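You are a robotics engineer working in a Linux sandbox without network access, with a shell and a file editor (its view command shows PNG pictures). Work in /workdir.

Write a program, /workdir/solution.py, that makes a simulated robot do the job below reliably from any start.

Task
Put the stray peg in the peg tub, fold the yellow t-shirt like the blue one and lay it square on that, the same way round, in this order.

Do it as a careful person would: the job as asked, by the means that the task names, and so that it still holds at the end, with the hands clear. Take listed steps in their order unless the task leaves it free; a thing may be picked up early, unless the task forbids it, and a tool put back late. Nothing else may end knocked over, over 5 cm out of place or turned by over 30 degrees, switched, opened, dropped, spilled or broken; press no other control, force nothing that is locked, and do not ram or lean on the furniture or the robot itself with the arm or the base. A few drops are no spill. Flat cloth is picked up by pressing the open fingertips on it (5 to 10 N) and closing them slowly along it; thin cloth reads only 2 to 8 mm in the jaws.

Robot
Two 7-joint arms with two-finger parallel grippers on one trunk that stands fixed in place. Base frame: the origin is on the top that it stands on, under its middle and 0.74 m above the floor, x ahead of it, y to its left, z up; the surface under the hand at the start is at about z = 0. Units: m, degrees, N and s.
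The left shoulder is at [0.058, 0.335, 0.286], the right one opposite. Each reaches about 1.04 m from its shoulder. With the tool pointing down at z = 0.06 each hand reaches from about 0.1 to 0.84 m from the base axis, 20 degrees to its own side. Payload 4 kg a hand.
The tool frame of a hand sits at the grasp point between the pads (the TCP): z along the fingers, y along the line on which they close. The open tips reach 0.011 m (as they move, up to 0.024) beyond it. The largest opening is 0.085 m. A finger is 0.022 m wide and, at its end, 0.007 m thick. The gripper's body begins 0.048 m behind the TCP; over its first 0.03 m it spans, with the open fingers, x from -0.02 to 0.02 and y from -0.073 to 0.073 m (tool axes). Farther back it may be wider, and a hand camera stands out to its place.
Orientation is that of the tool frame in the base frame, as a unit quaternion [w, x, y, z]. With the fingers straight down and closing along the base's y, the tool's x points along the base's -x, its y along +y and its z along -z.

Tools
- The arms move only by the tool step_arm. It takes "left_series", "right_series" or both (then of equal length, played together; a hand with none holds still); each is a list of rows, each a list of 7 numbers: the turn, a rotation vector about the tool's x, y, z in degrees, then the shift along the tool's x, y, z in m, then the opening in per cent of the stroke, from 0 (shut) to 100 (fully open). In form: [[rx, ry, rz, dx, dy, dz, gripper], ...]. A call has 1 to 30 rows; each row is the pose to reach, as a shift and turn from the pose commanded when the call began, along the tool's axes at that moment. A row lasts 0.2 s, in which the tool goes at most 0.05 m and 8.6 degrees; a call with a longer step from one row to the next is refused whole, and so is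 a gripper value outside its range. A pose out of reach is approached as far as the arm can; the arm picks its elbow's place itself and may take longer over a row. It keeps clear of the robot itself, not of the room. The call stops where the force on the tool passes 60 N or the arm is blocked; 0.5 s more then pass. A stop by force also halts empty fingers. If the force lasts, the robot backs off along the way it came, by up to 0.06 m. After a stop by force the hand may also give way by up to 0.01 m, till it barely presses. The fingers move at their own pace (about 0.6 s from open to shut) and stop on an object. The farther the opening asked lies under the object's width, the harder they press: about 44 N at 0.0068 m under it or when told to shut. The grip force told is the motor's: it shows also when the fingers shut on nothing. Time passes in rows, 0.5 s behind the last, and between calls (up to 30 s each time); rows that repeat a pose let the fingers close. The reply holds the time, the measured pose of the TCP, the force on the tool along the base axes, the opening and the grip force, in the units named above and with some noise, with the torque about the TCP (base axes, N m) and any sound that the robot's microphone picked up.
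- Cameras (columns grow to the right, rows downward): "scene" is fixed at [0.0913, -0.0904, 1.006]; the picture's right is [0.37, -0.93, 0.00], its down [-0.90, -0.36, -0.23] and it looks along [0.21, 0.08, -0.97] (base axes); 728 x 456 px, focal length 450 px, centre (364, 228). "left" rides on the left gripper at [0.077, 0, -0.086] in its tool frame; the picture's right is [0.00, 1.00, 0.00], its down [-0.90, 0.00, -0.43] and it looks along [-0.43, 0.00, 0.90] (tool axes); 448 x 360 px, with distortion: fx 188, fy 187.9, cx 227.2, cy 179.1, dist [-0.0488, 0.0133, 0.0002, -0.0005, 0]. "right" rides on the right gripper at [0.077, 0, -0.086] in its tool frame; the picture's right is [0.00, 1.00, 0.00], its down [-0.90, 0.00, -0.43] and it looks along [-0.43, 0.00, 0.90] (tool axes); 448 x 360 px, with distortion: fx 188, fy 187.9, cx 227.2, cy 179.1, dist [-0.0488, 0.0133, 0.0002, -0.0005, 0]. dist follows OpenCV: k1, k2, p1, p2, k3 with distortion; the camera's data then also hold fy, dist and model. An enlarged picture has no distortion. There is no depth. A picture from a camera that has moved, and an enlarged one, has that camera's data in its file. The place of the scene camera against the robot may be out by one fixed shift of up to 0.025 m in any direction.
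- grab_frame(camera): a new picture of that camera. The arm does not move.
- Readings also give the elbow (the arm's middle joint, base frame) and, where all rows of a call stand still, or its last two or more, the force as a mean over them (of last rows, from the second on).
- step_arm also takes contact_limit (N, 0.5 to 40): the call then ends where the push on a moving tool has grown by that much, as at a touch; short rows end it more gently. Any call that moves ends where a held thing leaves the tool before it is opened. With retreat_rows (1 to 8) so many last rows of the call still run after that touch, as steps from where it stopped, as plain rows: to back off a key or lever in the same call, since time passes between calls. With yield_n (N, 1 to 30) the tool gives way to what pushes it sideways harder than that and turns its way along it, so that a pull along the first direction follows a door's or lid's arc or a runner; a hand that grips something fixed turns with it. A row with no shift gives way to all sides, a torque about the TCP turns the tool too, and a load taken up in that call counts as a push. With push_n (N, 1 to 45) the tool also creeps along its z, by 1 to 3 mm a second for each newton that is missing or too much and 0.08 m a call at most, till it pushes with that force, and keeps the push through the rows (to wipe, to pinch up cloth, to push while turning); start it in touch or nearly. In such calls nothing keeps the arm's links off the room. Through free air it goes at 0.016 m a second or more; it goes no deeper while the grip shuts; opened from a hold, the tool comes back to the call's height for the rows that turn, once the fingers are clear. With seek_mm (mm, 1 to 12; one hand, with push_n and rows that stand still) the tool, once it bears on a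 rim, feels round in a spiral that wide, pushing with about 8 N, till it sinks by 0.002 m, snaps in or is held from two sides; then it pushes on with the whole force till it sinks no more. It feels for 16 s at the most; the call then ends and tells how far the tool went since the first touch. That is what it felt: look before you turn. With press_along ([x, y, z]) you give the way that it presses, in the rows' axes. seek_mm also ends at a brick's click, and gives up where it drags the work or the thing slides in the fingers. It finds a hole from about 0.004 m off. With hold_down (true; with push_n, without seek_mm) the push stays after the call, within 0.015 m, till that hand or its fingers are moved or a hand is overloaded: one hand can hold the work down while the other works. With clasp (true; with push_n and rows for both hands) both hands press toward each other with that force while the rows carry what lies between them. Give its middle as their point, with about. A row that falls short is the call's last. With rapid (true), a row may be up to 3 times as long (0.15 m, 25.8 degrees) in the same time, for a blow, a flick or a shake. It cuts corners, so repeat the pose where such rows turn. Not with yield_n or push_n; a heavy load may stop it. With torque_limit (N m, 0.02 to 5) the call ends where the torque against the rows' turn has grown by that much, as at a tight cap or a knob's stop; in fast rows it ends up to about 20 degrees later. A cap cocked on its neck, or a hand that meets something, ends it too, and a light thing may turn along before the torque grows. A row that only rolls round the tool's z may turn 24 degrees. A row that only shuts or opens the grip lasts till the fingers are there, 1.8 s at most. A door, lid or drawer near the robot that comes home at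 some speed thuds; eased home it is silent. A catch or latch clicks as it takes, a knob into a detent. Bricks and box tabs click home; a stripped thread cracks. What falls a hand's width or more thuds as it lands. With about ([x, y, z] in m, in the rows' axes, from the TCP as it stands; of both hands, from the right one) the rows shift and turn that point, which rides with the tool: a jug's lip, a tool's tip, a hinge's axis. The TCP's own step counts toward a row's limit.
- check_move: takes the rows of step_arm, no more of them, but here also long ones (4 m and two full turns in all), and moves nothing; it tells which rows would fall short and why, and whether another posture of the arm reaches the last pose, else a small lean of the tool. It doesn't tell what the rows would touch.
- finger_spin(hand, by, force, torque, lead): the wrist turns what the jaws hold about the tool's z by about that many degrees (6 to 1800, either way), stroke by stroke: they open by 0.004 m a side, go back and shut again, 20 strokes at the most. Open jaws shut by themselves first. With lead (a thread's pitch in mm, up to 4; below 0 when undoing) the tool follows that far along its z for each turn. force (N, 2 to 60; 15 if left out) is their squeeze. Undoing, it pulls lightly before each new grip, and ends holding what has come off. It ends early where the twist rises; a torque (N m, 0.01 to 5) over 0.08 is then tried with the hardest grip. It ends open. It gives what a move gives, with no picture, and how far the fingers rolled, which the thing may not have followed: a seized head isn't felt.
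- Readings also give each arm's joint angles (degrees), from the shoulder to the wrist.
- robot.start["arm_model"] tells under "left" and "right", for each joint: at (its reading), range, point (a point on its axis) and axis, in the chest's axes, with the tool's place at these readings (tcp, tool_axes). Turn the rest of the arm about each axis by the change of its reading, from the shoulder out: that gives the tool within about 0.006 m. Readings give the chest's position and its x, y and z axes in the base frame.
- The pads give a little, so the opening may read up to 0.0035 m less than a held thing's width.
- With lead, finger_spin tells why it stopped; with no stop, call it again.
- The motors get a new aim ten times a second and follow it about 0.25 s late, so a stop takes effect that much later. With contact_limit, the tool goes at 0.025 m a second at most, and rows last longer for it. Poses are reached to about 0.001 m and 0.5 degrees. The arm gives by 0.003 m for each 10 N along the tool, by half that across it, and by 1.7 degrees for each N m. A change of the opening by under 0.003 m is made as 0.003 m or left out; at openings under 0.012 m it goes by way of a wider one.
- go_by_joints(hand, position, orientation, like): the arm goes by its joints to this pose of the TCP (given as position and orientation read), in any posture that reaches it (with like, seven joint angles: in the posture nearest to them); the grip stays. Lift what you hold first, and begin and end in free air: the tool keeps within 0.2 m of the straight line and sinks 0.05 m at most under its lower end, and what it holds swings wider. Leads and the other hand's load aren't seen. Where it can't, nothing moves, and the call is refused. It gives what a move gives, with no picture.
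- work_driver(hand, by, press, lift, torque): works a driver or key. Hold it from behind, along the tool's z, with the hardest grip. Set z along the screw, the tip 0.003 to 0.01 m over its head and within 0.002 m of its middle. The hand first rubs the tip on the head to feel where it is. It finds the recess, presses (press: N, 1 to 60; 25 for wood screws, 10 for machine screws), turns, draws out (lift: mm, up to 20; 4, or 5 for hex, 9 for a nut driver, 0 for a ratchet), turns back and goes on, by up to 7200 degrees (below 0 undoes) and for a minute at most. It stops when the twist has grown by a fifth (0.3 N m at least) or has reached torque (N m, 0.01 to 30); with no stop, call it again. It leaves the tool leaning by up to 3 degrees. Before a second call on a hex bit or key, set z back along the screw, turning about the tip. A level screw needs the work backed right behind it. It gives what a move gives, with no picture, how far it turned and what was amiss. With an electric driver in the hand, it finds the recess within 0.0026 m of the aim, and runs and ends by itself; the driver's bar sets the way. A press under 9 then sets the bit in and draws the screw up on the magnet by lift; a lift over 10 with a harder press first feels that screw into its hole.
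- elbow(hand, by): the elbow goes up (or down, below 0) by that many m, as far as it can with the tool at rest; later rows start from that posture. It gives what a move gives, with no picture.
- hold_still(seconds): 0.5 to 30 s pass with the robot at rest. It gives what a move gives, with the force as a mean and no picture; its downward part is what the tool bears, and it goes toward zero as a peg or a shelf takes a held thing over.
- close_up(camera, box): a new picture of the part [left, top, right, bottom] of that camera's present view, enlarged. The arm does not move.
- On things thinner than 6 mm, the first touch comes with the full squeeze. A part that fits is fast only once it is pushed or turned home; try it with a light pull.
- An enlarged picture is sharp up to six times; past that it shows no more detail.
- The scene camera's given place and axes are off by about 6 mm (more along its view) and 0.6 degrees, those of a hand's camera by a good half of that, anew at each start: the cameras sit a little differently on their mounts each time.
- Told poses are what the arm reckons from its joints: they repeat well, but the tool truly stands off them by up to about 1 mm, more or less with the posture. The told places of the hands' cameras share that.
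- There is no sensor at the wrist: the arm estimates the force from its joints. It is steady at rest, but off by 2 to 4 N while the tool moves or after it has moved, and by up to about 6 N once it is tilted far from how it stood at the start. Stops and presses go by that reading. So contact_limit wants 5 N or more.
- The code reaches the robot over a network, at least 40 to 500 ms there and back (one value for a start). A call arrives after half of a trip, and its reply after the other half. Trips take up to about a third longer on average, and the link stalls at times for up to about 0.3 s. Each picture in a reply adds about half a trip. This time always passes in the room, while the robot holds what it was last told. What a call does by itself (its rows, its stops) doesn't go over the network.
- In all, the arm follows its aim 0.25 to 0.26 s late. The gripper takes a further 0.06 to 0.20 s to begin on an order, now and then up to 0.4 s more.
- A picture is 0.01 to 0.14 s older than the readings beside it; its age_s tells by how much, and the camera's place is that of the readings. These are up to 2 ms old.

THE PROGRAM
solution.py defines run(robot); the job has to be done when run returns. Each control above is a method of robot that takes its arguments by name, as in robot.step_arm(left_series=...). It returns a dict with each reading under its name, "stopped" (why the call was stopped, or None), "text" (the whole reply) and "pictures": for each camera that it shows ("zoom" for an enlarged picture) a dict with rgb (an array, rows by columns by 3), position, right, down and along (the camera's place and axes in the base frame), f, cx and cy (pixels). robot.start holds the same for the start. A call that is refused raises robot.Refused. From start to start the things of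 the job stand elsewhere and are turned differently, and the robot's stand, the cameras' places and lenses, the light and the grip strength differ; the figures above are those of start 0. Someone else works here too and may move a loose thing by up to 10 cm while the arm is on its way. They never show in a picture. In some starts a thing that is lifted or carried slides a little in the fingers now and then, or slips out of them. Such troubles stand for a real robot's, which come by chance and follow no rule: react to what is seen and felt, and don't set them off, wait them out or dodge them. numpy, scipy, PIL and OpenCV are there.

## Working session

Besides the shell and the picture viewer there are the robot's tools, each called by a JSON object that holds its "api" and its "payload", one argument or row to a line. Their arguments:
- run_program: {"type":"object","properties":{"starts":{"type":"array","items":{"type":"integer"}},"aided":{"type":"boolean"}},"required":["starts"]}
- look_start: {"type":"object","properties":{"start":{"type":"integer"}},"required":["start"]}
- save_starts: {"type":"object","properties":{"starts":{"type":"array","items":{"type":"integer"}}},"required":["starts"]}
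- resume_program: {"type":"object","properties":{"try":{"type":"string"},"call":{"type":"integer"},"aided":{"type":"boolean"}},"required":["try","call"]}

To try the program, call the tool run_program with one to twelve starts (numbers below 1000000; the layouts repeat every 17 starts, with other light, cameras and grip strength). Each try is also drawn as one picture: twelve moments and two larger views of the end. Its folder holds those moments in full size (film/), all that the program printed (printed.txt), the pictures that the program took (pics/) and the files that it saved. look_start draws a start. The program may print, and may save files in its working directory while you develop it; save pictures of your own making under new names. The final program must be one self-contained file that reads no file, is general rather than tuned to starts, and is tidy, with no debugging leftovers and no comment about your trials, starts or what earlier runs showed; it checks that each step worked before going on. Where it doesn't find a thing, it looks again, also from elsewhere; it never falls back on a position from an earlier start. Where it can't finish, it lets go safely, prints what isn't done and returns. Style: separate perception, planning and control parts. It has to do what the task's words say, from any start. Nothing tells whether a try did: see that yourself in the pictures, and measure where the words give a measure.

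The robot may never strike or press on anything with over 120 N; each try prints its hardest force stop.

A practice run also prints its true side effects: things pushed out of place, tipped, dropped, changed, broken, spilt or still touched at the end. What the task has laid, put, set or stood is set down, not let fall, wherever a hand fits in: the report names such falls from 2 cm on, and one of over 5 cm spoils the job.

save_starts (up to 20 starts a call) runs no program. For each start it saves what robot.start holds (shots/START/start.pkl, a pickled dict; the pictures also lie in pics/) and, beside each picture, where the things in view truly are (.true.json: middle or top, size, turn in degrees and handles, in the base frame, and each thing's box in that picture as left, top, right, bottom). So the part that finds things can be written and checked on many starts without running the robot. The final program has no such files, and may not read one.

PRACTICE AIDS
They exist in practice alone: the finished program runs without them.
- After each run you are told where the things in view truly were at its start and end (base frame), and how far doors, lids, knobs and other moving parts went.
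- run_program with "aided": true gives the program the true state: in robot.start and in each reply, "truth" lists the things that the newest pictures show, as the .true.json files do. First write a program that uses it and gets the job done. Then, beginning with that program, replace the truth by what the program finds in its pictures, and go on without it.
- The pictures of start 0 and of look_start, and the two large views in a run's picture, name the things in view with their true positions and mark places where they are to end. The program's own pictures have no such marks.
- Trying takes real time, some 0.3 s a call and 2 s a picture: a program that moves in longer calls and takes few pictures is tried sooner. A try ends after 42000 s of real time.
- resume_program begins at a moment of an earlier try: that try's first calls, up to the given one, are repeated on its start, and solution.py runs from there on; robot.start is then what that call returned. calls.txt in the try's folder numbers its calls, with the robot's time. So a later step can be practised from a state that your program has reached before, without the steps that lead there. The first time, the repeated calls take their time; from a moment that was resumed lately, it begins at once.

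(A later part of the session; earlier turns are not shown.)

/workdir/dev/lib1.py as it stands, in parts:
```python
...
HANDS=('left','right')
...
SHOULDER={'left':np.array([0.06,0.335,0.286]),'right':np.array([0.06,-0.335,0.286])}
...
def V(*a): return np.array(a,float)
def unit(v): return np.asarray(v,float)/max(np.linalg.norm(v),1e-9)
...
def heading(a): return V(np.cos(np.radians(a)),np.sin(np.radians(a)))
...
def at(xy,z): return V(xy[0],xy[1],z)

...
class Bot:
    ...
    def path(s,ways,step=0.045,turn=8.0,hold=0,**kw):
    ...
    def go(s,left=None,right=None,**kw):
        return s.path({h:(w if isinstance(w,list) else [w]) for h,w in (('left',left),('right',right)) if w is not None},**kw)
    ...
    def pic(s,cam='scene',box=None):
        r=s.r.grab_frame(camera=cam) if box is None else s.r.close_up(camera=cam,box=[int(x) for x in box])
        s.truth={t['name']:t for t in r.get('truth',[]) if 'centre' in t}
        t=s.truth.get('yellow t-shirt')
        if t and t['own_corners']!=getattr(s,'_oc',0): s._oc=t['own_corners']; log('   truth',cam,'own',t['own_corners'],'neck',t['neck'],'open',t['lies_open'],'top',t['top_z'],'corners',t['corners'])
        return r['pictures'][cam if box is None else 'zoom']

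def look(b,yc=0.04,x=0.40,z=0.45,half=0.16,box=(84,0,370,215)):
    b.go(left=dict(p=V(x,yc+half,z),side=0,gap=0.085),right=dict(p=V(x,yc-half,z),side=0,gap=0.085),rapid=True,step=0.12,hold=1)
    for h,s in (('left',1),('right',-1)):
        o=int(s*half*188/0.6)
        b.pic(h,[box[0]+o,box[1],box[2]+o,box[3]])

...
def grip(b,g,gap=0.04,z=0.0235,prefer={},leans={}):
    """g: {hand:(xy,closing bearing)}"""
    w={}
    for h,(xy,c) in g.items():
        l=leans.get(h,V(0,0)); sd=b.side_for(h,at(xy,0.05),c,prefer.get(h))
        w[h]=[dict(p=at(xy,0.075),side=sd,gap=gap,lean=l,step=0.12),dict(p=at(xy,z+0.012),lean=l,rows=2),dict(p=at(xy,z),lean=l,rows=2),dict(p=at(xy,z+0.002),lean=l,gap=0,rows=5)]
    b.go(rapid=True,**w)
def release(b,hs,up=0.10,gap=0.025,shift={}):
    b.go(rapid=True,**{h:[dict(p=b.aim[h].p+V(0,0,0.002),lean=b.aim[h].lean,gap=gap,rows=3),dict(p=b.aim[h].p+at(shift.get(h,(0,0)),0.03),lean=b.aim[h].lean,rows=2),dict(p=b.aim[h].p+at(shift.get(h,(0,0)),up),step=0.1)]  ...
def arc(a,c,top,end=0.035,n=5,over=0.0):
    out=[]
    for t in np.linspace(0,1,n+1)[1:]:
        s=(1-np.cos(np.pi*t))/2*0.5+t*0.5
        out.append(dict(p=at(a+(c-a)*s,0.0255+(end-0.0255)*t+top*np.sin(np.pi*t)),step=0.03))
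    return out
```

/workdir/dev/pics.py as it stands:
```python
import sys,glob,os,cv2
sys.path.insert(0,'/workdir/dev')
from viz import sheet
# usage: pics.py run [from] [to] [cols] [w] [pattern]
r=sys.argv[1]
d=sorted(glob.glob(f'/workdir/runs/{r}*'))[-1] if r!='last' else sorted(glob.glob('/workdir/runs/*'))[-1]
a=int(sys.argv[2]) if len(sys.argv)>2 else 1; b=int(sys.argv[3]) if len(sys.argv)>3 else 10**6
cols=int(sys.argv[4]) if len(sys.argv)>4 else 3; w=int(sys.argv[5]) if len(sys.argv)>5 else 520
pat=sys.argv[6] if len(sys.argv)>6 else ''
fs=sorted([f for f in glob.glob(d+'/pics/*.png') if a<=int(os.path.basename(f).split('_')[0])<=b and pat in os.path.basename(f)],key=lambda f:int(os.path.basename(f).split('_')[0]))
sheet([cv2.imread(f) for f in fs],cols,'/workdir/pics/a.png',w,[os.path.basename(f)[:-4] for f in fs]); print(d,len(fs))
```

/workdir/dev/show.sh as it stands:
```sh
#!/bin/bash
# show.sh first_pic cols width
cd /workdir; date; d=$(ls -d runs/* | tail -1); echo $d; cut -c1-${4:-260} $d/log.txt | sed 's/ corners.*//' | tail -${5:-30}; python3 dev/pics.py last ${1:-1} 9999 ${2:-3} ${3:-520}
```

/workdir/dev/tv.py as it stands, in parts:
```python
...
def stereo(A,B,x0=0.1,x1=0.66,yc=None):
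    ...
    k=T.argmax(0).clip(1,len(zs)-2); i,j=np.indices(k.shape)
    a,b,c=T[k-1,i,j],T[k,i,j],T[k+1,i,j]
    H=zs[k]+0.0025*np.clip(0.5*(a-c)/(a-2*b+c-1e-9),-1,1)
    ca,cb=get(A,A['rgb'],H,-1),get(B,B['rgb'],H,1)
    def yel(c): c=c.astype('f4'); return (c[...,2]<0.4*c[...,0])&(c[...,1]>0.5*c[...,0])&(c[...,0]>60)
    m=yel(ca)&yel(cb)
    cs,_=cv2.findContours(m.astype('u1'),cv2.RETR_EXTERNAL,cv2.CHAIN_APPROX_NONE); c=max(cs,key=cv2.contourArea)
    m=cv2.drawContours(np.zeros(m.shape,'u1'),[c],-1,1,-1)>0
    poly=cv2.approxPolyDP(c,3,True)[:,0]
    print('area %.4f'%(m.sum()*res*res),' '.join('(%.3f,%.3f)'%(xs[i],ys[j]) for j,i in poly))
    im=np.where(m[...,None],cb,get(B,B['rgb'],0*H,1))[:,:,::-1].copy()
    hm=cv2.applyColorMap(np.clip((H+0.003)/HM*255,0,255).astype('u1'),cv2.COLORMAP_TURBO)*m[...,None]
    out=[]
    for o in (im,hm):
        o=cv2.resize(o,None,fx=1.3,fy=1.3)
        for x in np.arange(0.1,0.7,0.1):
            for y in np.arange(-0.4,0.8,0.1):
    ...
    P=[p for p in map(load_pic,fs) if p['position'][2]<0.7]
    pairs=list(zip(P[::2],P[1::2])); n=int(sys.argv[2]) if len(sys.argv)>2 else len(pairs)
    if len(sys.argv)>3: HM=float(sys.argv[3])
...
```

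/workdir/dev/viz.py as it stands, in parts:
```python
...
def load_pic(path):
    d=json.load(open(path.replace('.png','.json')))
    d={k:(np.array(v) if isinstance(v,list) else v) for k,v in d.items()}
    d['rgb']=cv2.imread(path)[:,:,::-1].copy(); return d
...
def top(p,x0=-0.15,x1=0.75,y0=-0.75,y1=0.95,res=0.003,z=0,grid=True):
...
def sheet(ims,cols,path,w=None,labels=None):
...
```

```bash
cd /workdir; bash dev/show.sh 1 4 400; python3 dev/tv.py last 2
```

```text
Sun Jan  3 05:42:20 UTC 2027
runs/011_start10
[124.6]  | l [0.227 0.145 0.027] d[0.6 0.  1.2] g4.0 F[1.3, -0.3, 2.0] el[0.21 0.18 0.65] | r [ 0.235 -0.112  0.027] d[4.8 3.5 1.8] g4.0 F[1.1, 0.8, 8.9] el[ 0.18 -0.15  0.65]
[126.1]  | l [0.202 0.167 0.03 ] d[ 1.8 -3.3  0.1] g4.0 F[0.5, -5.2, 1.7] el[0.22 0.17 0.64] | r [ 0.204 -0.122  0.031] d[4.3 5.5 0.7] g4.0 F[0.7, 6.2, 6.5] el[ 0.15 -0.12  0.64]
[129.3]  | l [0.2  0.17 0.13] d[-0.2  0.1 -0.1] g24.8 F[0.9, 1.1, 0.3] el[0.1 0.3 0.7] | r [ 0.202 -0.127  0.128] d[ 1.6  0.6 -1.8] g24.8 F[0.3, 0.6, 0.5] el[ 0.09 -0.26  0.7 ]
[131.6]  | l [0.4   0.2   0.449] d[-0.1 -0.5 -0.6] g84.8 F[-1.4, 0.7, -0.4] el[0.11 0.31 0.7 ] | r [ 0.4  -0.12  0.45] d[ 0.4  0.1 -0.2] g85.3 F[0.1, 0.0, 0.5] el[ 0.13 -0.28  0.7 ]
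   truth left own [[0.2, -0.137, 0.002], [0.158, 0.16, 0.007], [0.414, 0.143, 0.017], [0.418, -0.097, 0.026]] neck [0.558, 0.018, 0.002] open 0.82 top 0.031
[133.0]  | r [ 0.401 -0.22   0.299] d[ 0.9  0.2 -0.9] g85.3 F[0.4, 1.1, 1.0] el[ 0.11 -0.31  0.7 ]
[137.2]  | l [0.435 0.212 0.027] d[ 0.3 -0.4  1.8] g1.5 F[1.9, -1.3, 4.3] el[0.3  0.25 0.62]
[139.8]  | l [0.446 0.03  0.035] d[ 0.5  0.3 -0. ] g1.5 F[-0.3, -0.6, -0.5] el[0.28 0.14 0.59]
[141.9]  | l [0.445 0.03  0.135] d[ 0.4  0.3 -0.3] g24.8 F[1.7, 2.3, -0.3] el[0.24 0.17 0.63]
[143.7]  | l [0.4  0.2  0.45] d[-0.4  0.1  0.2] g85.3 F[1.7, 0.6, -1.5] el[0.11 0.31 0.7 ] | r [ 0.4  -0.12  0.45] d[-0.3 -0.1  0.1] g85.3 F[0.9, -0.6, -0.1] el[ 0.14 -0.28  0.7 ]
   truth left own [[0.198, -0.136, 0.002], [0.176, 0.167, 0.012], [0.421, 0.063, 0.005], [0.42, -0.095, 0.026]] neck [0.556, 0.023, 0.002] open 0.7 top 0.031
/workdir/runs/011_start10 5
area 0.0910 (0.528,0.143) (0.453,0.188) (0.449,0.176) (0.434,0.177) (0.438,0.162) (0.413,0.162) (0.413,0.153) (0.401,0.149) (0.378,0.155) (0.378,0.170) (0.348,0.159) (0.308,0.164) (0.302,0.153) (0.339,0.153) (0.311,0.120) (0.297,0.126) (0.300,0.132) (0.278,0.138) (0.279,0.147) (0.282,0.140) (0.287,0.146) (0.272,0.150) (0.270,0.141) (0.258,0.159) (0.234,0.161) (0.228,0.147) (0.237,0.140) (0.263,0.140) (0.270,0.129) (0.260,0.119) (0.255,0.126) (0.251,0.113) (0.209,0.102) (0.210,0.062) (0.201,0.053) (0.201,0.014) (0.216,0.017) (0.222,-0.001) (0.218,-0.015) (0.203,-0.027) (0.207,-0.084) (0.222,-0.087) (0.224,-0.105) (0.228,-0.088) (0.240,-0.088) (0.236,-0.097) (0.245,-0.109) (0.231,-0.106) (0.236,-0.127) (0.251,-0.120) (0.260,-0.133) (0.275,-0.139) (0.368,-0.141) (0.369,-0.115) (0.377,-0.120) (0.380,-0.138) (0.392,-0.126) (0.390,-0.138) (0.438,-0.139) (0.447,-0.127) (0.443,-0.114) (0.461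,-0.099) (0.461,-0.126) (0.471,-0.115) (0.465,-0.112) (0.470,-0.096) (0.504,-0.103) (0.510,-0.114) (0.512,-0.097) (0.522,-0.099) (0.530,-0.090) (0.515,-0.088) (0.507,-0.073) (0.512,-0.069) (0.519,-0.076) (0.524,-0.067) (0.533,-0.067) (0.537,-0.049) (0.525,-0.049) (0.522,-0.040) (0.536,-0.031) (0.543,-0.034) (0.549,-0.021) (0.543,-0.019) (0.546,-0.010) (0.540,-0.003) (0.543,0.023) (0.534,0.023) (0.540,0.051) (0.533,0.054) (0.545,0.056) (0.537,0.062) (0.552,0.071) (0.552,0.084) (0.543,0.092) (0.545,0.105) (0.513,0.108) (0.537,0.119)
area 0.0867 (0.527,-0.091) (0.527,-0.078) (0.497,-0.082) (0.495,-0.076) (0.507,-0.067) (0.519,-0.070) (0.522,-0.055) (0.516,-0.049) (0.533,-0.051) (0.527,-0.055) (0.531,-0.066) (0.549,-0.039) (0.543,-0.031) (0.545,0.036) (0.543,0.042) (0.531,0.042) (0.537,0.050) (0.530,0.056) (0.536,0.063) (0.545,0.056) (0.548,0.081) (0.533,0.122) (0.410,0.120) (0.411,0.129) (0.402,0.122) (0.396,0.123) (0.399,0.129) (0.360,0.125) (0.261,0.140) (0.194,0.159) (0.174,0.158) (0.176,0.141) (0.185,0.141) (0.194,0.129) (0.192,-0.003) (0.209,0.002) (0.213,-0.009) (0.195,-0.007) (0.195,-0.048) (0.203,-0.054) (0.198,-0.063) (0.212,-0.069) (0.198,-0.072) (0.207,-0.076) (0.197,-0.090) (0.200,-0.100) (0.185,-0.105) (0.185,-0.112) (0.207,-0.115) (0.195,-0.132) (0.210,-0.145) (0.245,-0.130) (0.281,-0.135) (0.282,-0.126) (0.252,-0.124) (0.272,-0.120) (0.269,-0.106) (0.285,-0.096) (0.293,-0.108) (0.287,-0.121) (0.296,-0.117) (0.300,-0.123) (0.288,-0.129) (0.335,-0.121) (0.335,-0.103) (0.344,-0.118) (0.348,-0.087) (0.354,-0.097) (0.381,-0.096) (0.375,-0.115) (0.383,-0.123) (0.375,-0.130) (0.386,-0.138) (0.387,-0.118) (0.398,-0.118) (0.395,-0.130) (0.404,-0.133) (0.405,-0.147) (0.413,-0.111) (0.419,-0.117) (0.417,-0.135) (0.428,-0.115) (0.429,-0.135) (0.444,-0.136) (0.446,-0.127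) (0.462,-0.129) (0.450,-0.121) (0.453,-0.114) (0.492,-0.117) (0.495,-0.090)
```

View /workdir/pics/b.png

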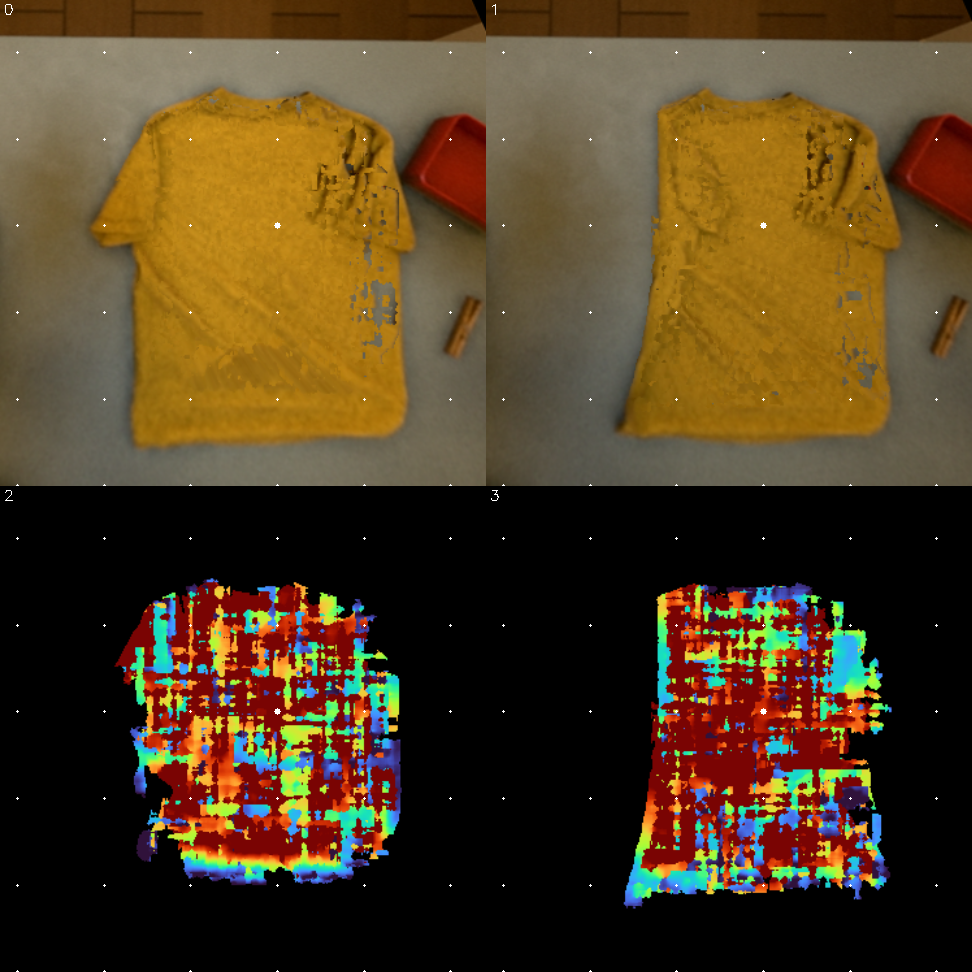

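```bash
cd /workdir; sed -i 's/    pairs=list(zip(P\[::2\],P\[1::2\]));/    P=P[len(P)%2:]; pairs=list(zip(P[::2],P[1::2]));/; s/cv2.approxPolyDP(c,3,True)/cv2.approxPolyDP(c,5,True)/' dev/tv.py; python3 dev/tv.py last 2
```

```text
area 0.1163 (0.537,0.140) (0.411,0.212) (0.387,0.197) (0.393,0.162) (0.363,0.153) (0.333,0.162) (0.159,0.155) (0.171,0.092) (0.159,0.063) (0.164,-0.046) (0.182,-0.058) (0.189,-0.043) (0.192,-0.057) (0.221,-0.063) (0.203,-0.066) (0.192,-0.105) (0.185,-0.088) (0.186,-0.123) (0.216,-0.144) (0.360,-0.141) (0.398,-0.156) (0.492,-0.127) (0.467,-0.115) (0.509,-0.120) (0.533,-0.108) (0.564,-0.036) (0.555,0.026) (0.566,0.068)
area 0.0989 (0.545,0.116) (0.369,0.117) (0.366,0.107) (0.183,0.162) (0.180,0.089) (0.164,0.065) (0.164,-0.049) (0.182,-0.058) (0.186,-0.118) (0.218,-0.139) (0.381,-0.142) (0.402,-0.154) (0.492,-0.126) (0.479,-0.114) (0.521,-0.114) (0.537,-0.099) (0.563,-0.030) (0.552,0.023) (0.566,0.069)
```

View /workdir/pics/b.png

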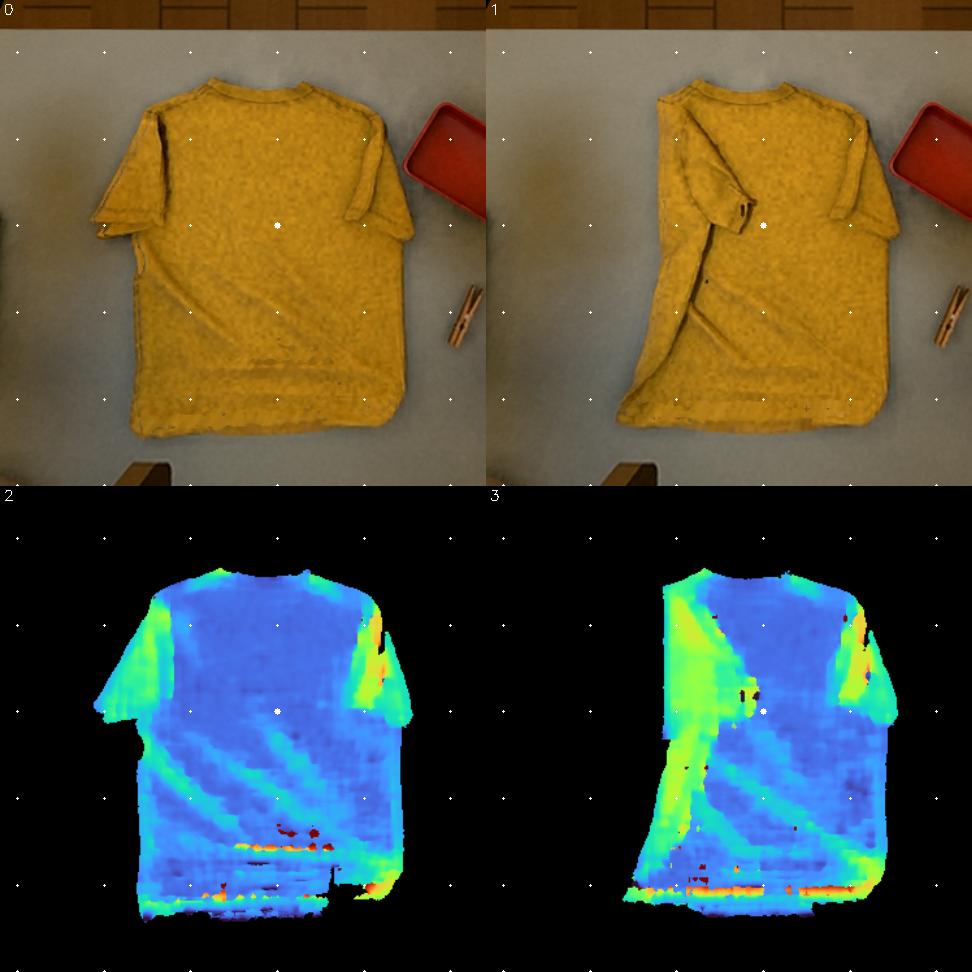

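```bash
cd /workdir; cat > dev/e7.py <<'EOF'
def run(robot):
    b=Bot(robot)
    a,c=V(0.187,0.155),V(0.175,0.052)
    l=unit(SHOULDER['left'][:2]-a)*10
    grip(b,{'left':(a,35)},prefer={'left':-50},leans={'left':l},z=0.0245); b.pic('left')
    b.go(left=arc(a,c,0.045)); release(b,['left'])
    a,c=V(0.40,-0.148),V(0.41,0.0)
    b.go(left=dict(p=V(0.4,0.25,0.3),side=0),rapid=True,step=0.12)
    grip(b,{'right':(a,90)},prefer={'right':0})
    b.go(right=arc(a,c,0.06)); release(b,['right']); look(b,x=0.38)
    a,c=V(0.205,-0.135),V(0.19,-0.025)
    grip(b,{'right':(a,70)},prefer={'right':0})
    b.go(right=arc(a,c,0.045)); release(b,['right']); look(b,x=0.38)
EOF
cat dev/lib1.py dev/e7.py > solution.py; tail -1 runs/011*/calls.txt
```

```text
74 143.8 s close_up
```

{"api": "resume_program", "payload": {
  "try": "011_start10",
  "call": 74,
  "aided": true
}}

```text
start 10: the program ran to its end; ended at 176 s after 18 calls; force stops 0; side effects: none; picture: runs/012_start10/film.png
truly, at the start (base frame, m): stray peg middle [0.327, -0.015, 0.005], turned 157.0 degrees; peg tub top [0.473, -0.218, 0.004], turned 59.0 degrees; yellow t-shirt middle [0.465, 0.177, 0.022], its own corners (two of the hem, then the upper outer ends) [[0.515, 0.192, 0.005], [0.498, 0.18, 0.002], [0.419, 0.227, 0.001], [0.562, 0.114, 0.001]], the middle of its top edge [0.425, 0.125, 0.002], 23% lying open; peg tub middle [0.473, -0.218, 0.02], turned 59.0 degrees; folded blue t-shirt middle [0.316, 0.416, 0.031], turned 84.0 degrees; folded green t-shirt middle [0.318, 0.43, 0.01], turned 81.0 degrees
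truly, at the end (base frame, m): stray peg middle [0.299, -0.217, 0.005], turned 157.0 degrees; peg tub top [0.473, -0.218, 0.004], turned 59.0 degrees; yellow t-shirt middle [0.369, 0.011, 0.01], its own corners (two of the hem, then the upper outer ends) [[0.181, -0.019, 0.012], [0.171, 0.057, 0.033], [0.419, 0.057, 0.005], [0.427, -0.063, 0.006]], the middle of its top edge [0.554, 0.017, 0.002], 48% lying open
```

```bash
cd /workdir; bash dev/show.sh 1 4 400; python3 dev/tv.py last 2; tail -1 $(ls -d runs/* | tail -1)/calls.txt
```

```text
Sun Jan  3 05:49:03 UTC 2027
runs/012_start10
[149.4]  | l [0.186 0.154 0.027] d[-0.9 -1.4  0.5] g2.7 F[1.7, 1.0, -1.6] el[0.2  0.16 0.64]
   truth left own [[0.192, -0.131, 0.002], [0.175, 0.168, 0.021], [0.421, 0.064, 0.005], [0.42, -0.095, 0.026]] neck [0.556, 0.023, 0.002] open 0.7 top 0.031
[151.5]  | l [0.174 0.051 0.036] d[-1.1 -1.4  1.1] g2.7 F[2.4, 1.3, 0.5] el[0.17 0.13 0.64]
[153.5]  | l [0.174 0.051 0.137] d[-0.8 -1.3  1.6] g24.8 F[-0.4, -0.1, -0.2] el[0.11 0.24 0.69]
[154.9]  | l [0.399 0.25  0.3  ] d[-1.1  0.   0. ] g24.8 F[0.6, -0.4, 0.7] el[0.1  0.31 0.7 ]
[159.0]  | r [ 0.402 -0.146  0.028] d[1.5 1.6 2.5] g3.5 F[-0.1, 1.8, 7.6] el[ 0.28 -0.2   0.62]
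[161.6]  | r [ 0.41  -0.     0.034] d[ 0.1 -0.3 -0.8] g3.5 F[-0.5, -1.7, 1.3] el[ 0.26 -0.12  0.59]
[163.6]  | r [ 0.409 -0.     0.135] d[-1.1 -0.   0.2] g25.5 F[0.6, 0.4, 0.2] el[ 0.22 -0.16  0.64]
[165.4]  | l [0.38  0.2   0.451] d[-0.3 -0.2  0.7] g85.3 F[0.3, 1.4, 1.1] el[0.09 0.31 0.71] | r [ 0.38 -0.12  0.45] d[ 0.1 -0.1 -0.2] g85.3 F[-1.0, -0.2, 0.0] el[ 0.12 -0.28  0.7 ]
   truth left own [[0.216, -0.134, 0.006], [0.173, 0.059, 0.033], [0.419, 0.057, 0.005], [0.427, -0.063, 0.006]] neck [0.554, 0.017, 0.002] open 0.51 top 0.039
[170.1]  | r [ 0.206 -0.135  0.027] d[0.9 0.2 1.5] g1.5 F[-0.3, 1.9, 4.7] el[ 0.19 -0.16  0.65]
[172.1]  | r [ 0.19  -0.026  0.035] d[ 0.1 -0.8 -0.3] g1.5 F[0.0, -0.3, 2.6] el[ 0.13 -0.11  0.64]
[174.2]  | r [ 0.19  -0.026  0.135] d[-0.1 -0.8  0.3] g24.8 F[0.8, -0.4, 0.8] el[ 0.1  -0.2   0.69]
[176.2]  | l [0.38 0.2  0.45] d[-0.1  0.2  0.4] g85.3 F[0.2, 1.7, 1.5] el[0.09 0.31 0.71] | r [ 0.38  -0.119  0.45 ] d[ 0.1  0.6 -0.4] g85.3 F[0.4, -0.2, 1.3] el[ 0.12 -0.28  0.7 ]
   truth left own [[0.181, -0.019, 0.012], [0.171, 0.057, 0.033], [0.419, 0.057, 0.005], [0.427, -0.063, 0.006]] neck [0.554, 0.017, 0.002] open 0.48 top 0.039
/workdir/runs/012_start10 6
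area 0.0694 (0.563,0.061) (0.542,0.109) (0.293,0.094) (0.234,0.067) (0.240,0.081) (0.159,0.052) (0.153,0.037) (0.167,0.010) (0.155,-0.003) (0.156,-0.029) (0.174,-0.036) (0.173,-0.066) (0.219,-0.117) (0.216,-0.131) (0.227,-0.114) (0.255,-0.108) (0.315,-0.063) (0.543,-0.077) (0.563,-0.035) (0.551,0.006)
area 0.0658 (0.564,-0.036) (0.551,0.005) (0.554,0.059) (0.563,0.062) (0.542,0.110) (0.293,0.093) (0.222,0.066) (0.239,0.080) (0.173,0.050) (0.167,0.059) (0.152,0.041) (0.167,0.009) (0.188,0.011) (0.159,0.005) (0.182,-0.073) (0.210,-0.052) (0.204,-0.070) (0.542,-0.076)
92 176.4 s close_up
```

View /workdir/pics/b.png

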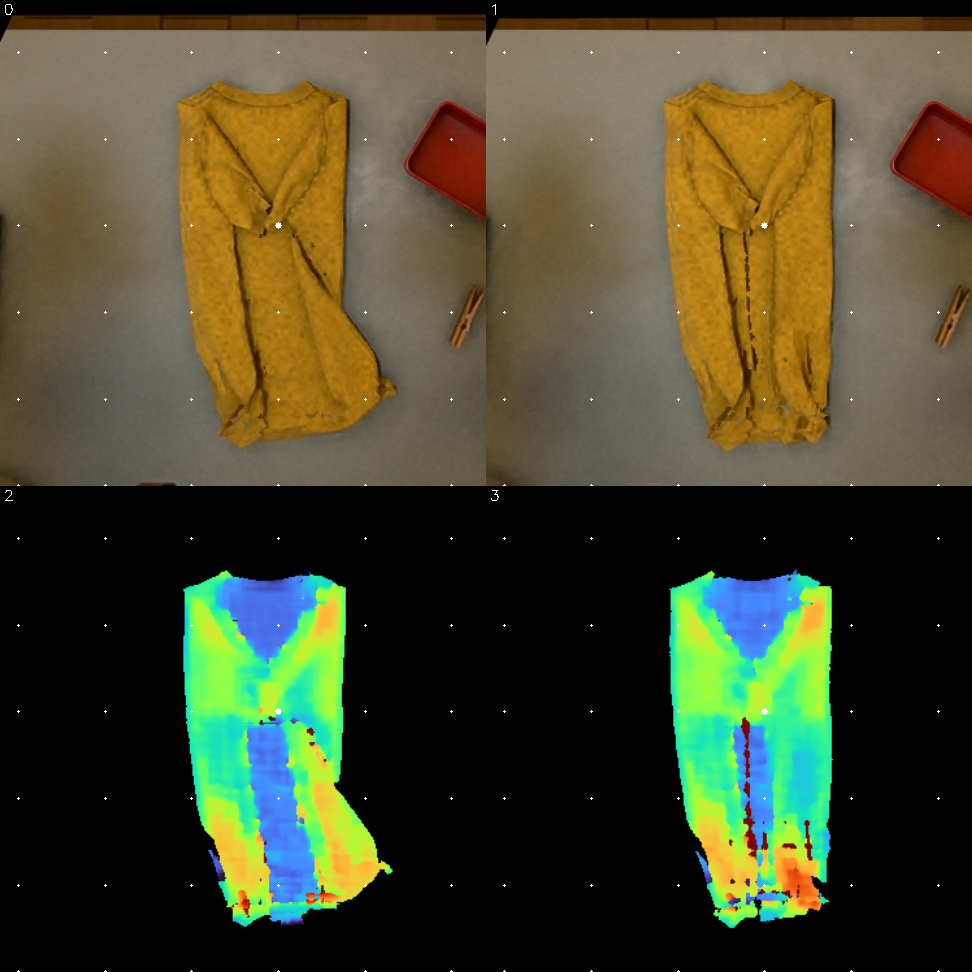

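```bash
cd /workdir; cat > dev/e7.py <<'EOF'
def run(robot):
    b=Bot(robot)
    A={'left':V(0.168,0.062),'right':V(0.175,-0.06)}
    C={'left':V(0.51,0.085),'right':V(0.51,-0.052)}
    grip(b,{h:(A[h],0) for h in HANDS},prefer={'left':90,'right':-90},gap=0.05)
    b.go(**{h:arc(A[h],C[h],0.125,end=0.055,n=8) for h in HANDS}); release(b,HANDS); look(b,x=0.38)
    # carry
    a=V(0.345,0.017)
    b.go(right=dict(p=V(0.4,-0.22,0.3)),rapid=True,step=0.12)
    grip(b,{'left':(a,0)},prefer={'left':-90},gap=0.07,z=0.02); b.pic('left')
    b.go(left=[dict(p=V(0.39,0.017,0.13)),dict(p=V(0.5,0.017,0.27)),dict(p=V(0.5,0.05,0.33))]); b.pic('scene',[130,20,560,420])
    ax=heading(-6); P=V(0.316,0.416)
    b.go(left=[dict(p=at(P-ax*0.02,0.33),side=-96),dict(p=at(P-ax*0.11,0.30))],hold=2)
    b.pic('scene',[30,20,460,420])
    b.go(left=[dict(p=at(P-ax*0.1,0.26)),dict(p=at(P+ax*0.0,0.18),step=0.03),dict(p=at(P+ax*0.09,0.095),step=0.03),dict(p=at(P+ax*0.11,0.07),step=0.03)])
    release(b,['left'],gap=0.06,shift={'left':ax*0.01}); b.go(left=dict(p=V(0.4,0.4,0.3),side=0),rapid=True,step=0.12)
    look(b,yc=0.25,x=0.40)
EOF
cat dev/lib1.py dev/e7.py > solution.py
```

```text
(no output)
```

{"api": "resume_program", "payload": {
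  "try": "012_start10",
  "call": 92,
  "aided": true
}}

```text
start 10: the program ran to its end; ended at 217 s after 20 calls; force stops 0; side effects: none; picture: runs/013_start10/film.png
truly, at the start (base frame, m): stray peg middle [0.327, -0.015, 0.005], turned 157.0 degrees; peg tub top [0.473, -0.218, 0.004], turned 59.0 degrees; yellow t-shirt middle [0.465, 0.177, 0.022], its own corners (two of the hem, then the upper outer ends) [[0.515, 0.192, 0.005], [0.498, 0.18, 0.002], [0.419, 0.227, 0.001], [0.562, 0.114, 0.001]], the middle of its top edge [0.425, 0.125, 0.002], 23% lying open; peg tub middle [0.473, -0.218, 0.02], turned 59.0 degrees; folded blue t-shirt middle [0.316, 0.416, 0.031], turned 84.0 degrees; folded green t-shirt middle [0.318, 0.43, 0.01], turned 81.0 degrees
truly, at the end (base frame, m): stray peg middle [0.299, -0.217, 0.005], turned 157.0 degrees; peg tub top [0.473, -0.218, 0.004], turned 59.0 degrees; yellow t-shirt middle [0.346, 0.407, 0.058], its own corners (two of the hem, then the upper outer ends) [[0.26, 0.391, 0.074], [0.248, 0.436, 0.07], [0.365, 0.444, 0.055], [0.34, 0.345, 0.061]], the middle of its top edge [0.289, 0.42, 0.05], 24% lying open; folded blue t-shirt middle [0.316, 0.416, 0.031], turned 84.0 degrees
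```

```bash
cd /workdir; bash dev/show.sh 1 4 400; python3 dev/tv.py last 2 0.1; tail -1 $(ls -d runs/* | tail -1)/calls.txt
```

```text
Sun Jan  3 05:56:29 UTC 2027
runs/013_start10
[182.6]  | l [0.159 0.1   0.027] d[0. 0. 0.] g0.0 F[1.4, 0.7, -0.1] el[0.17 0.15 0.65] | r [ 0.169 -0.084  0.025] d[0. 0. 0.] g0.0 F[1.3, -0.3, 0.7] el[ 0.17 -0.14  0.65] 
    >> ['stops so far: 1', 'stopped in row 13 (left hand): the arm was blocked (hand on the other arm); the commanded pose is now the measured one'] [[59.1, 30.5, -5.6, 145.4, 8.5, 1.4, 17.0], [60.6, 31.2, -3.9, 142.9, 1.5, 2.3, 24.8]]
[186.6]  | l [0.512 0.104 0.055] d[ 2.5 19.4 -0. ] g0.0 F[-4.6, 33.4, -0.9] el[0.33 0.24 0.6 ] | r [ 0.518 -0.074  0.054] d[  8.  -22.3  -0.9] g0.0 F[2.9, -32.4, 0.6] el[ 0.33 -0.21  0.59] 
    >> ['stops so far: 1'] [[19.2, 42.7, -8.1, 95.5, 3.5, 39.8, 61.2], [24.8, 44.5, -3.1, 90.9, -2.5, 43.0, 63.3]]
[188.8]  | l [0.513 0.104 0.155] d[ 3.2 18.5 -0.3] g24.8 F[-4.8, 37.7, 0.4] el[0.28 0.26 0.64] | r [ 0.518 -0.073  0.154] d[  7.7 -21.4  -1.5] g24.8 F[4.4, -36.3, -0.2] el[ 0.28 -0.23  0.63] 
    >> ['stops so far: 1'] [[18.9, 33.6, -8.5, 90.4, 1.6, 53.4, 62.1], [26.0, 35.9, -1.0, 85.8, -4.5, 56.5, 63.9]]
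[191.1]  | l [0.38  0.191 0.452] d[-0.5 -9.3  2.4] g85.3 F[2.1, 0.6, -0.4] el[0.09 0.29 0.7 ] | r [ 0.381 -0.112  0.451] d[0.9 7.5 1. ] g85.3 F[0.1, 1.4, 0.7] el[ 0.1  -0.22  0.69] 
    >> ['stops so far: 1'] [[59.4, 5.9, 40.9, 74.8, -2.8, 101.1, -19.2], [76.9, 15.6, 61.2, 68.7, -12.9, 103.7, -19.6]]
   truth left own [[0.18, -0.018, 0.011], [0.171, 0.057, 0.033], [0.419, 0.057, 0.005], [0.427, -0.063, 0.006]] neck [0.554, 0.017, 0.002] open 0.48 top 0.039
[192.5]  | r [ 0.4   -0.215  0.302] d[-0.1  4.8  2.4] g85.3 F[-1.0, 0.6, 1.1] el[ 0.1  -0.24  0.7 ] 
    >> ['stops so far: 1'] [[70.4, 12.4, 63.0, 99.8, -10.5, 75.3, -5.1]]
[201.1]  | l [0.347 0.014 0.026] d[ 2.  -2.8  4.5] g6.5 F[0.1, -0.4, 13.5] el[0.22 0.11 0.61] 
    >> ['stops so far: 1'] [[55.7, 40.2, 11.1, 110.1, -12.7, 31.3, 53.8]]
   truth left own [[0.207, -0.015, 0.011], [0.204, 0.056, 0.035], [0.396, 0.051, 0.005], [0.406, -0.063, 0.006]] neck [0.531, 0.02, 0.002] open 0.41 top 0.043
[203.6]  | l [0.5   0.044 0.329] d[-0.5 -6.2 -0.7] g6.0 F[-0.7, -0.6, -1.5] el[0.22 0.19 0.65] 
    >> ['stops so far: 1'] [[42.5, 30.8, 17.3, 61.6, -7.8, 89.4, 62.7]]
   truth scene own [[0.463, 0.03, 0.162], [0.429, 0.031, 0.147], [0.503, 0.069, 0.236], [0.489, -0.013, 0.218]] neck [0.553, 0.056, 0.131] open 0.11 top 0.325
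[207.3]  | l [0.206 0.421 0.307] d[-0.2 -6.3  6.7] g6.0 F[0.2, -0.3, -1.1] el[-0.1   0.4   0.67] 
    >> ['stops so far: 1'] [[20.5, -25.2, 29.5, 122.2, 13.4, 80.2, 100.2]]
   truth scene own [[0.172, 0.41, 0.139], [0.141, 0.414, 0.124], [0.213, 0.446, 0.211], [0.196, 0.366, 0.193]] neck [0.265, 0.433, 0.111] open 0.11 top 0.303
[210.8]  | l [0.425 0.404 0.076] d[-0.1 -0.9  6.2] g6.5 F[0.8, -1.1, 1.8] el[0.28 0.29 0.64] 
    >> ['stops so far: 1'] [[12.8, 31.8, 32.2, 119.8, -26.8, 35.3, 133.5]]
[213.0]  | l [0.435 0.4   0.177] d[ 0.1 -3.4  6.7] g60.0 F[2.6, 2.0, -0.3] el[0.21 0.28 0.68] 
    >> ['stops so far: 1'] [[21.1, 21.7, 41.2, 111.3, -16.5, 52.7, 124.3]]
[215.1]  | l [0.4   0.393 0.306] d[-0.4 -6.9  6.5] g60.0 F[1.4, -0.9, -0.4] el[0.18 0.16 0.65] 
    >> ['stops so far: 1'] [[57.6, 29.7, 101.5, 102.6, -28.7, 83.4, 48.3]]
[217.2]  | l [0.4   0.401 0.456] d[-0.4 -8.7  6.5] g84.8 F[0.3, 0.1, -0.4] el[0.17 0.2  0.67] | r [0.401 0.098 0.446] d[ 1.3  7.9 -4.4] g85.3 F[0.0, 0.2, 1.3] el[ 0.15 -0.09  0.62] 
    >> ['stops so far: 1'] [[53.3, 23.6, 102.6, 75.3, -23.3, 107.8, 42.5], [71.7, 36.2, 54.7, 37.8, -29.8, 109.4, -37.2]]
   truth left own [[0.26, 0.391, 0.074], [0.248, 0.436, 0.07], [0.365, 0.444, 0.055], [0.34, 0.345, 0.061]] neck [0.289, 0.42, 0.05] open 0.24 top 0.092
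/workdir/runs/013_start10 8
area 0.0655 (0.564,-0.036) (0.551,0.004) (0.552,0.058) (0.561,0.064) (0.542,0.109) (0.291,0.094) (0.240,0.069) (0.168,0.060) (0.150,0.040) (0.168,0.018) (0.156,0.007) (0.161,-0.017) (0.192,-0.018) (0.182,-0.036) (0.168,-0.036) (0.170,-0.024) (0.164,-0.030) (0.182,-0.065) (0.528,-0.077) (0.543,-0.075)
area 0.0366 (0.404,0.528) (0.309,0.528) (0.291,0.520) (0.296,0.510) (0.261,0.513) (0.267,0.495) (0.254,0.484) (0.249,0.454) (0.269,0.441) (0.251,0.430) (0.261,0.415) (0.246,0.411) (0.257,0.382) (0.246,0.337) (0.282,0.324) (0.416,0.310) (0.446,0.430) (0.441,0.481) (0.413,0.490) (0.416,0.501) (0.401,0.513) (0.398,0.504) (0.390,0.510)
112 217.4 s close_up
```

View /workdir/pics/a.png

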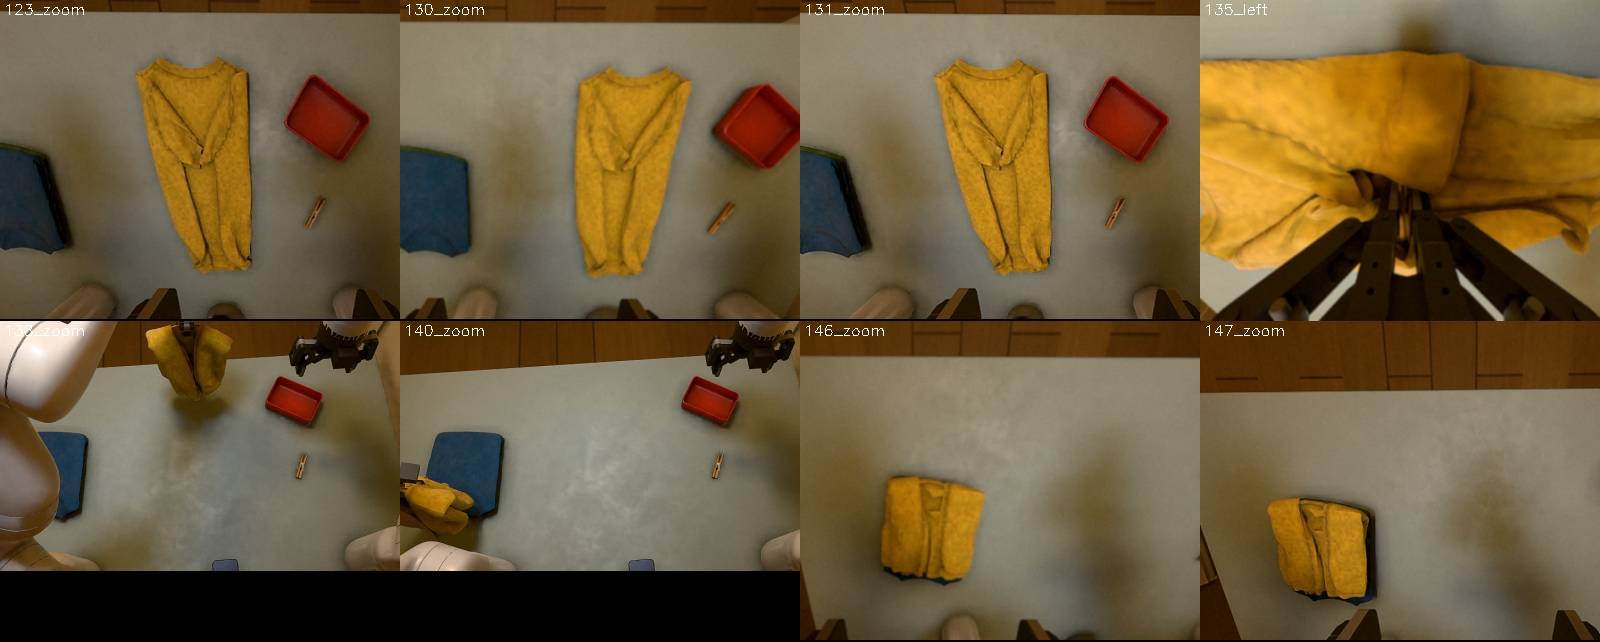

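```bash
cd /workdir; python3 - <<'EOF'
import sys,glob,os; sys.path.insert(0,'dev')
from viz import *
ims=[];lab=[]
for r in ['003_start0','004_start0','004_start6','004_start9','004_start10','005_start10','006_start10']:
    fs=sorted(glob.glob(f'runs/{r}/pics/*.png'),key=lambda f:int(os.path.basename(f).split('_')[0]))
    fs=[f for f in fs if 'zoom' in f]
    print(r,[os.path.basename(f) for f in fs])
    for f in fs:
        p=load_pic(f)
        if p['position'][2]>0.8: ims.append(top(p,0.05,0.7,-0.3,0.4,0.002,grid=False)); lab.append(r+' '+os.path.basename(f)[:3])
sheet(ims,6,'pics/a.png',300,lab)
EOF
```

```text
003_start0 []
004_start0 []
004_start6 []
004_start9 []
004_start10 []
005_start10 ['046_zoom.png']
006_start10 ['049_zoom.png']
```

View /workdir/pics/a.png

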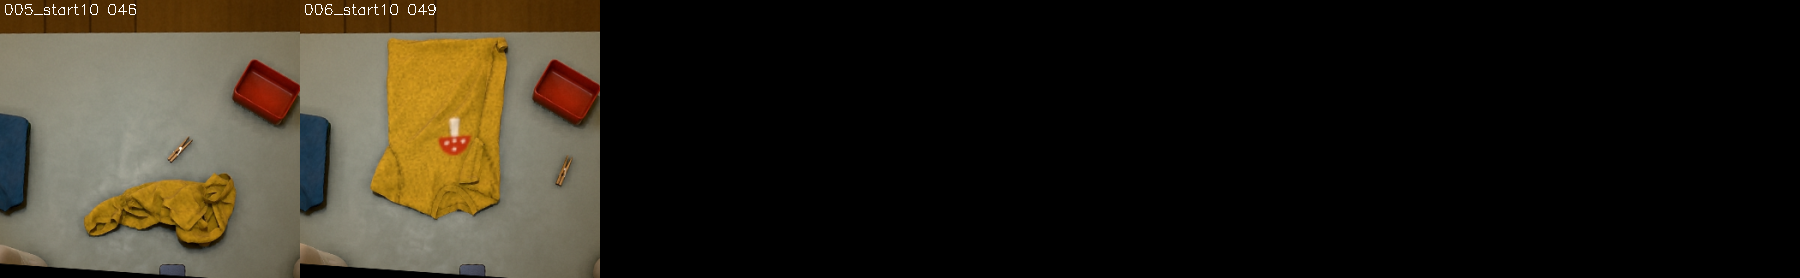

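```bash
cd /workdir; python3 - <<'EOF'
import sys,glob,os; sys.path.insert(0,'dev')
from viz import *
ims=[];lab=[]
for r in ['003_start0','004_start0','004_start6','004_start9','004_start10','005_start10','006_start10']:
    fs=sorted(glob.glob(f'runs/{r}/pics/*.png'),key=lambda f:int(os.path.basename(f).split('_')[0]))
    fs=[f for f in fs if 'scene' in f]
    print(r,[os.path.basename(f) for f in fs])
    if r in('004_start6','004_start9'): fs=fs[-2:]
    for f in fs:
        p=load_pic(f)
        ims.append(top(p,0.05,0.7,-0.3,0.4,0.002,grid=False)); lab.append(r+' '+os.path.basename(f)[:3])
sheet(ims[:24],6,'pics/a.png',280,lab)
EOF
```

```text
003_start0 ['000_scene.png', '009_scene.png', '011_scene.png']
004_start0 ['000_scene.png', '006_scene.png', '008_scene.png', '015_scene.png', '020_scene.png']
004_start6 ['000_scene.png', '006_scene.png', '008_scene.png', '016_scene.png', '021_scene.png']
004_start9 ['000_scene.png', '007_scene.png', '009_scene.png', '016_scene.png', '021_scene.png']
004_start10 ['000_scene.png', '006_scene.png', '008_scene.png', '015_scene.png', '020_scene.png']
005_start10 ['022_scene.png', '023_scene.png', '039_scene.png', '041_scene.png', '045_scene.png']
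006_start10 ['023_scene.png', '024_scene.png', '030_scene.png', '041_scene.png', '044_scene.png', '048_scene.png']
```

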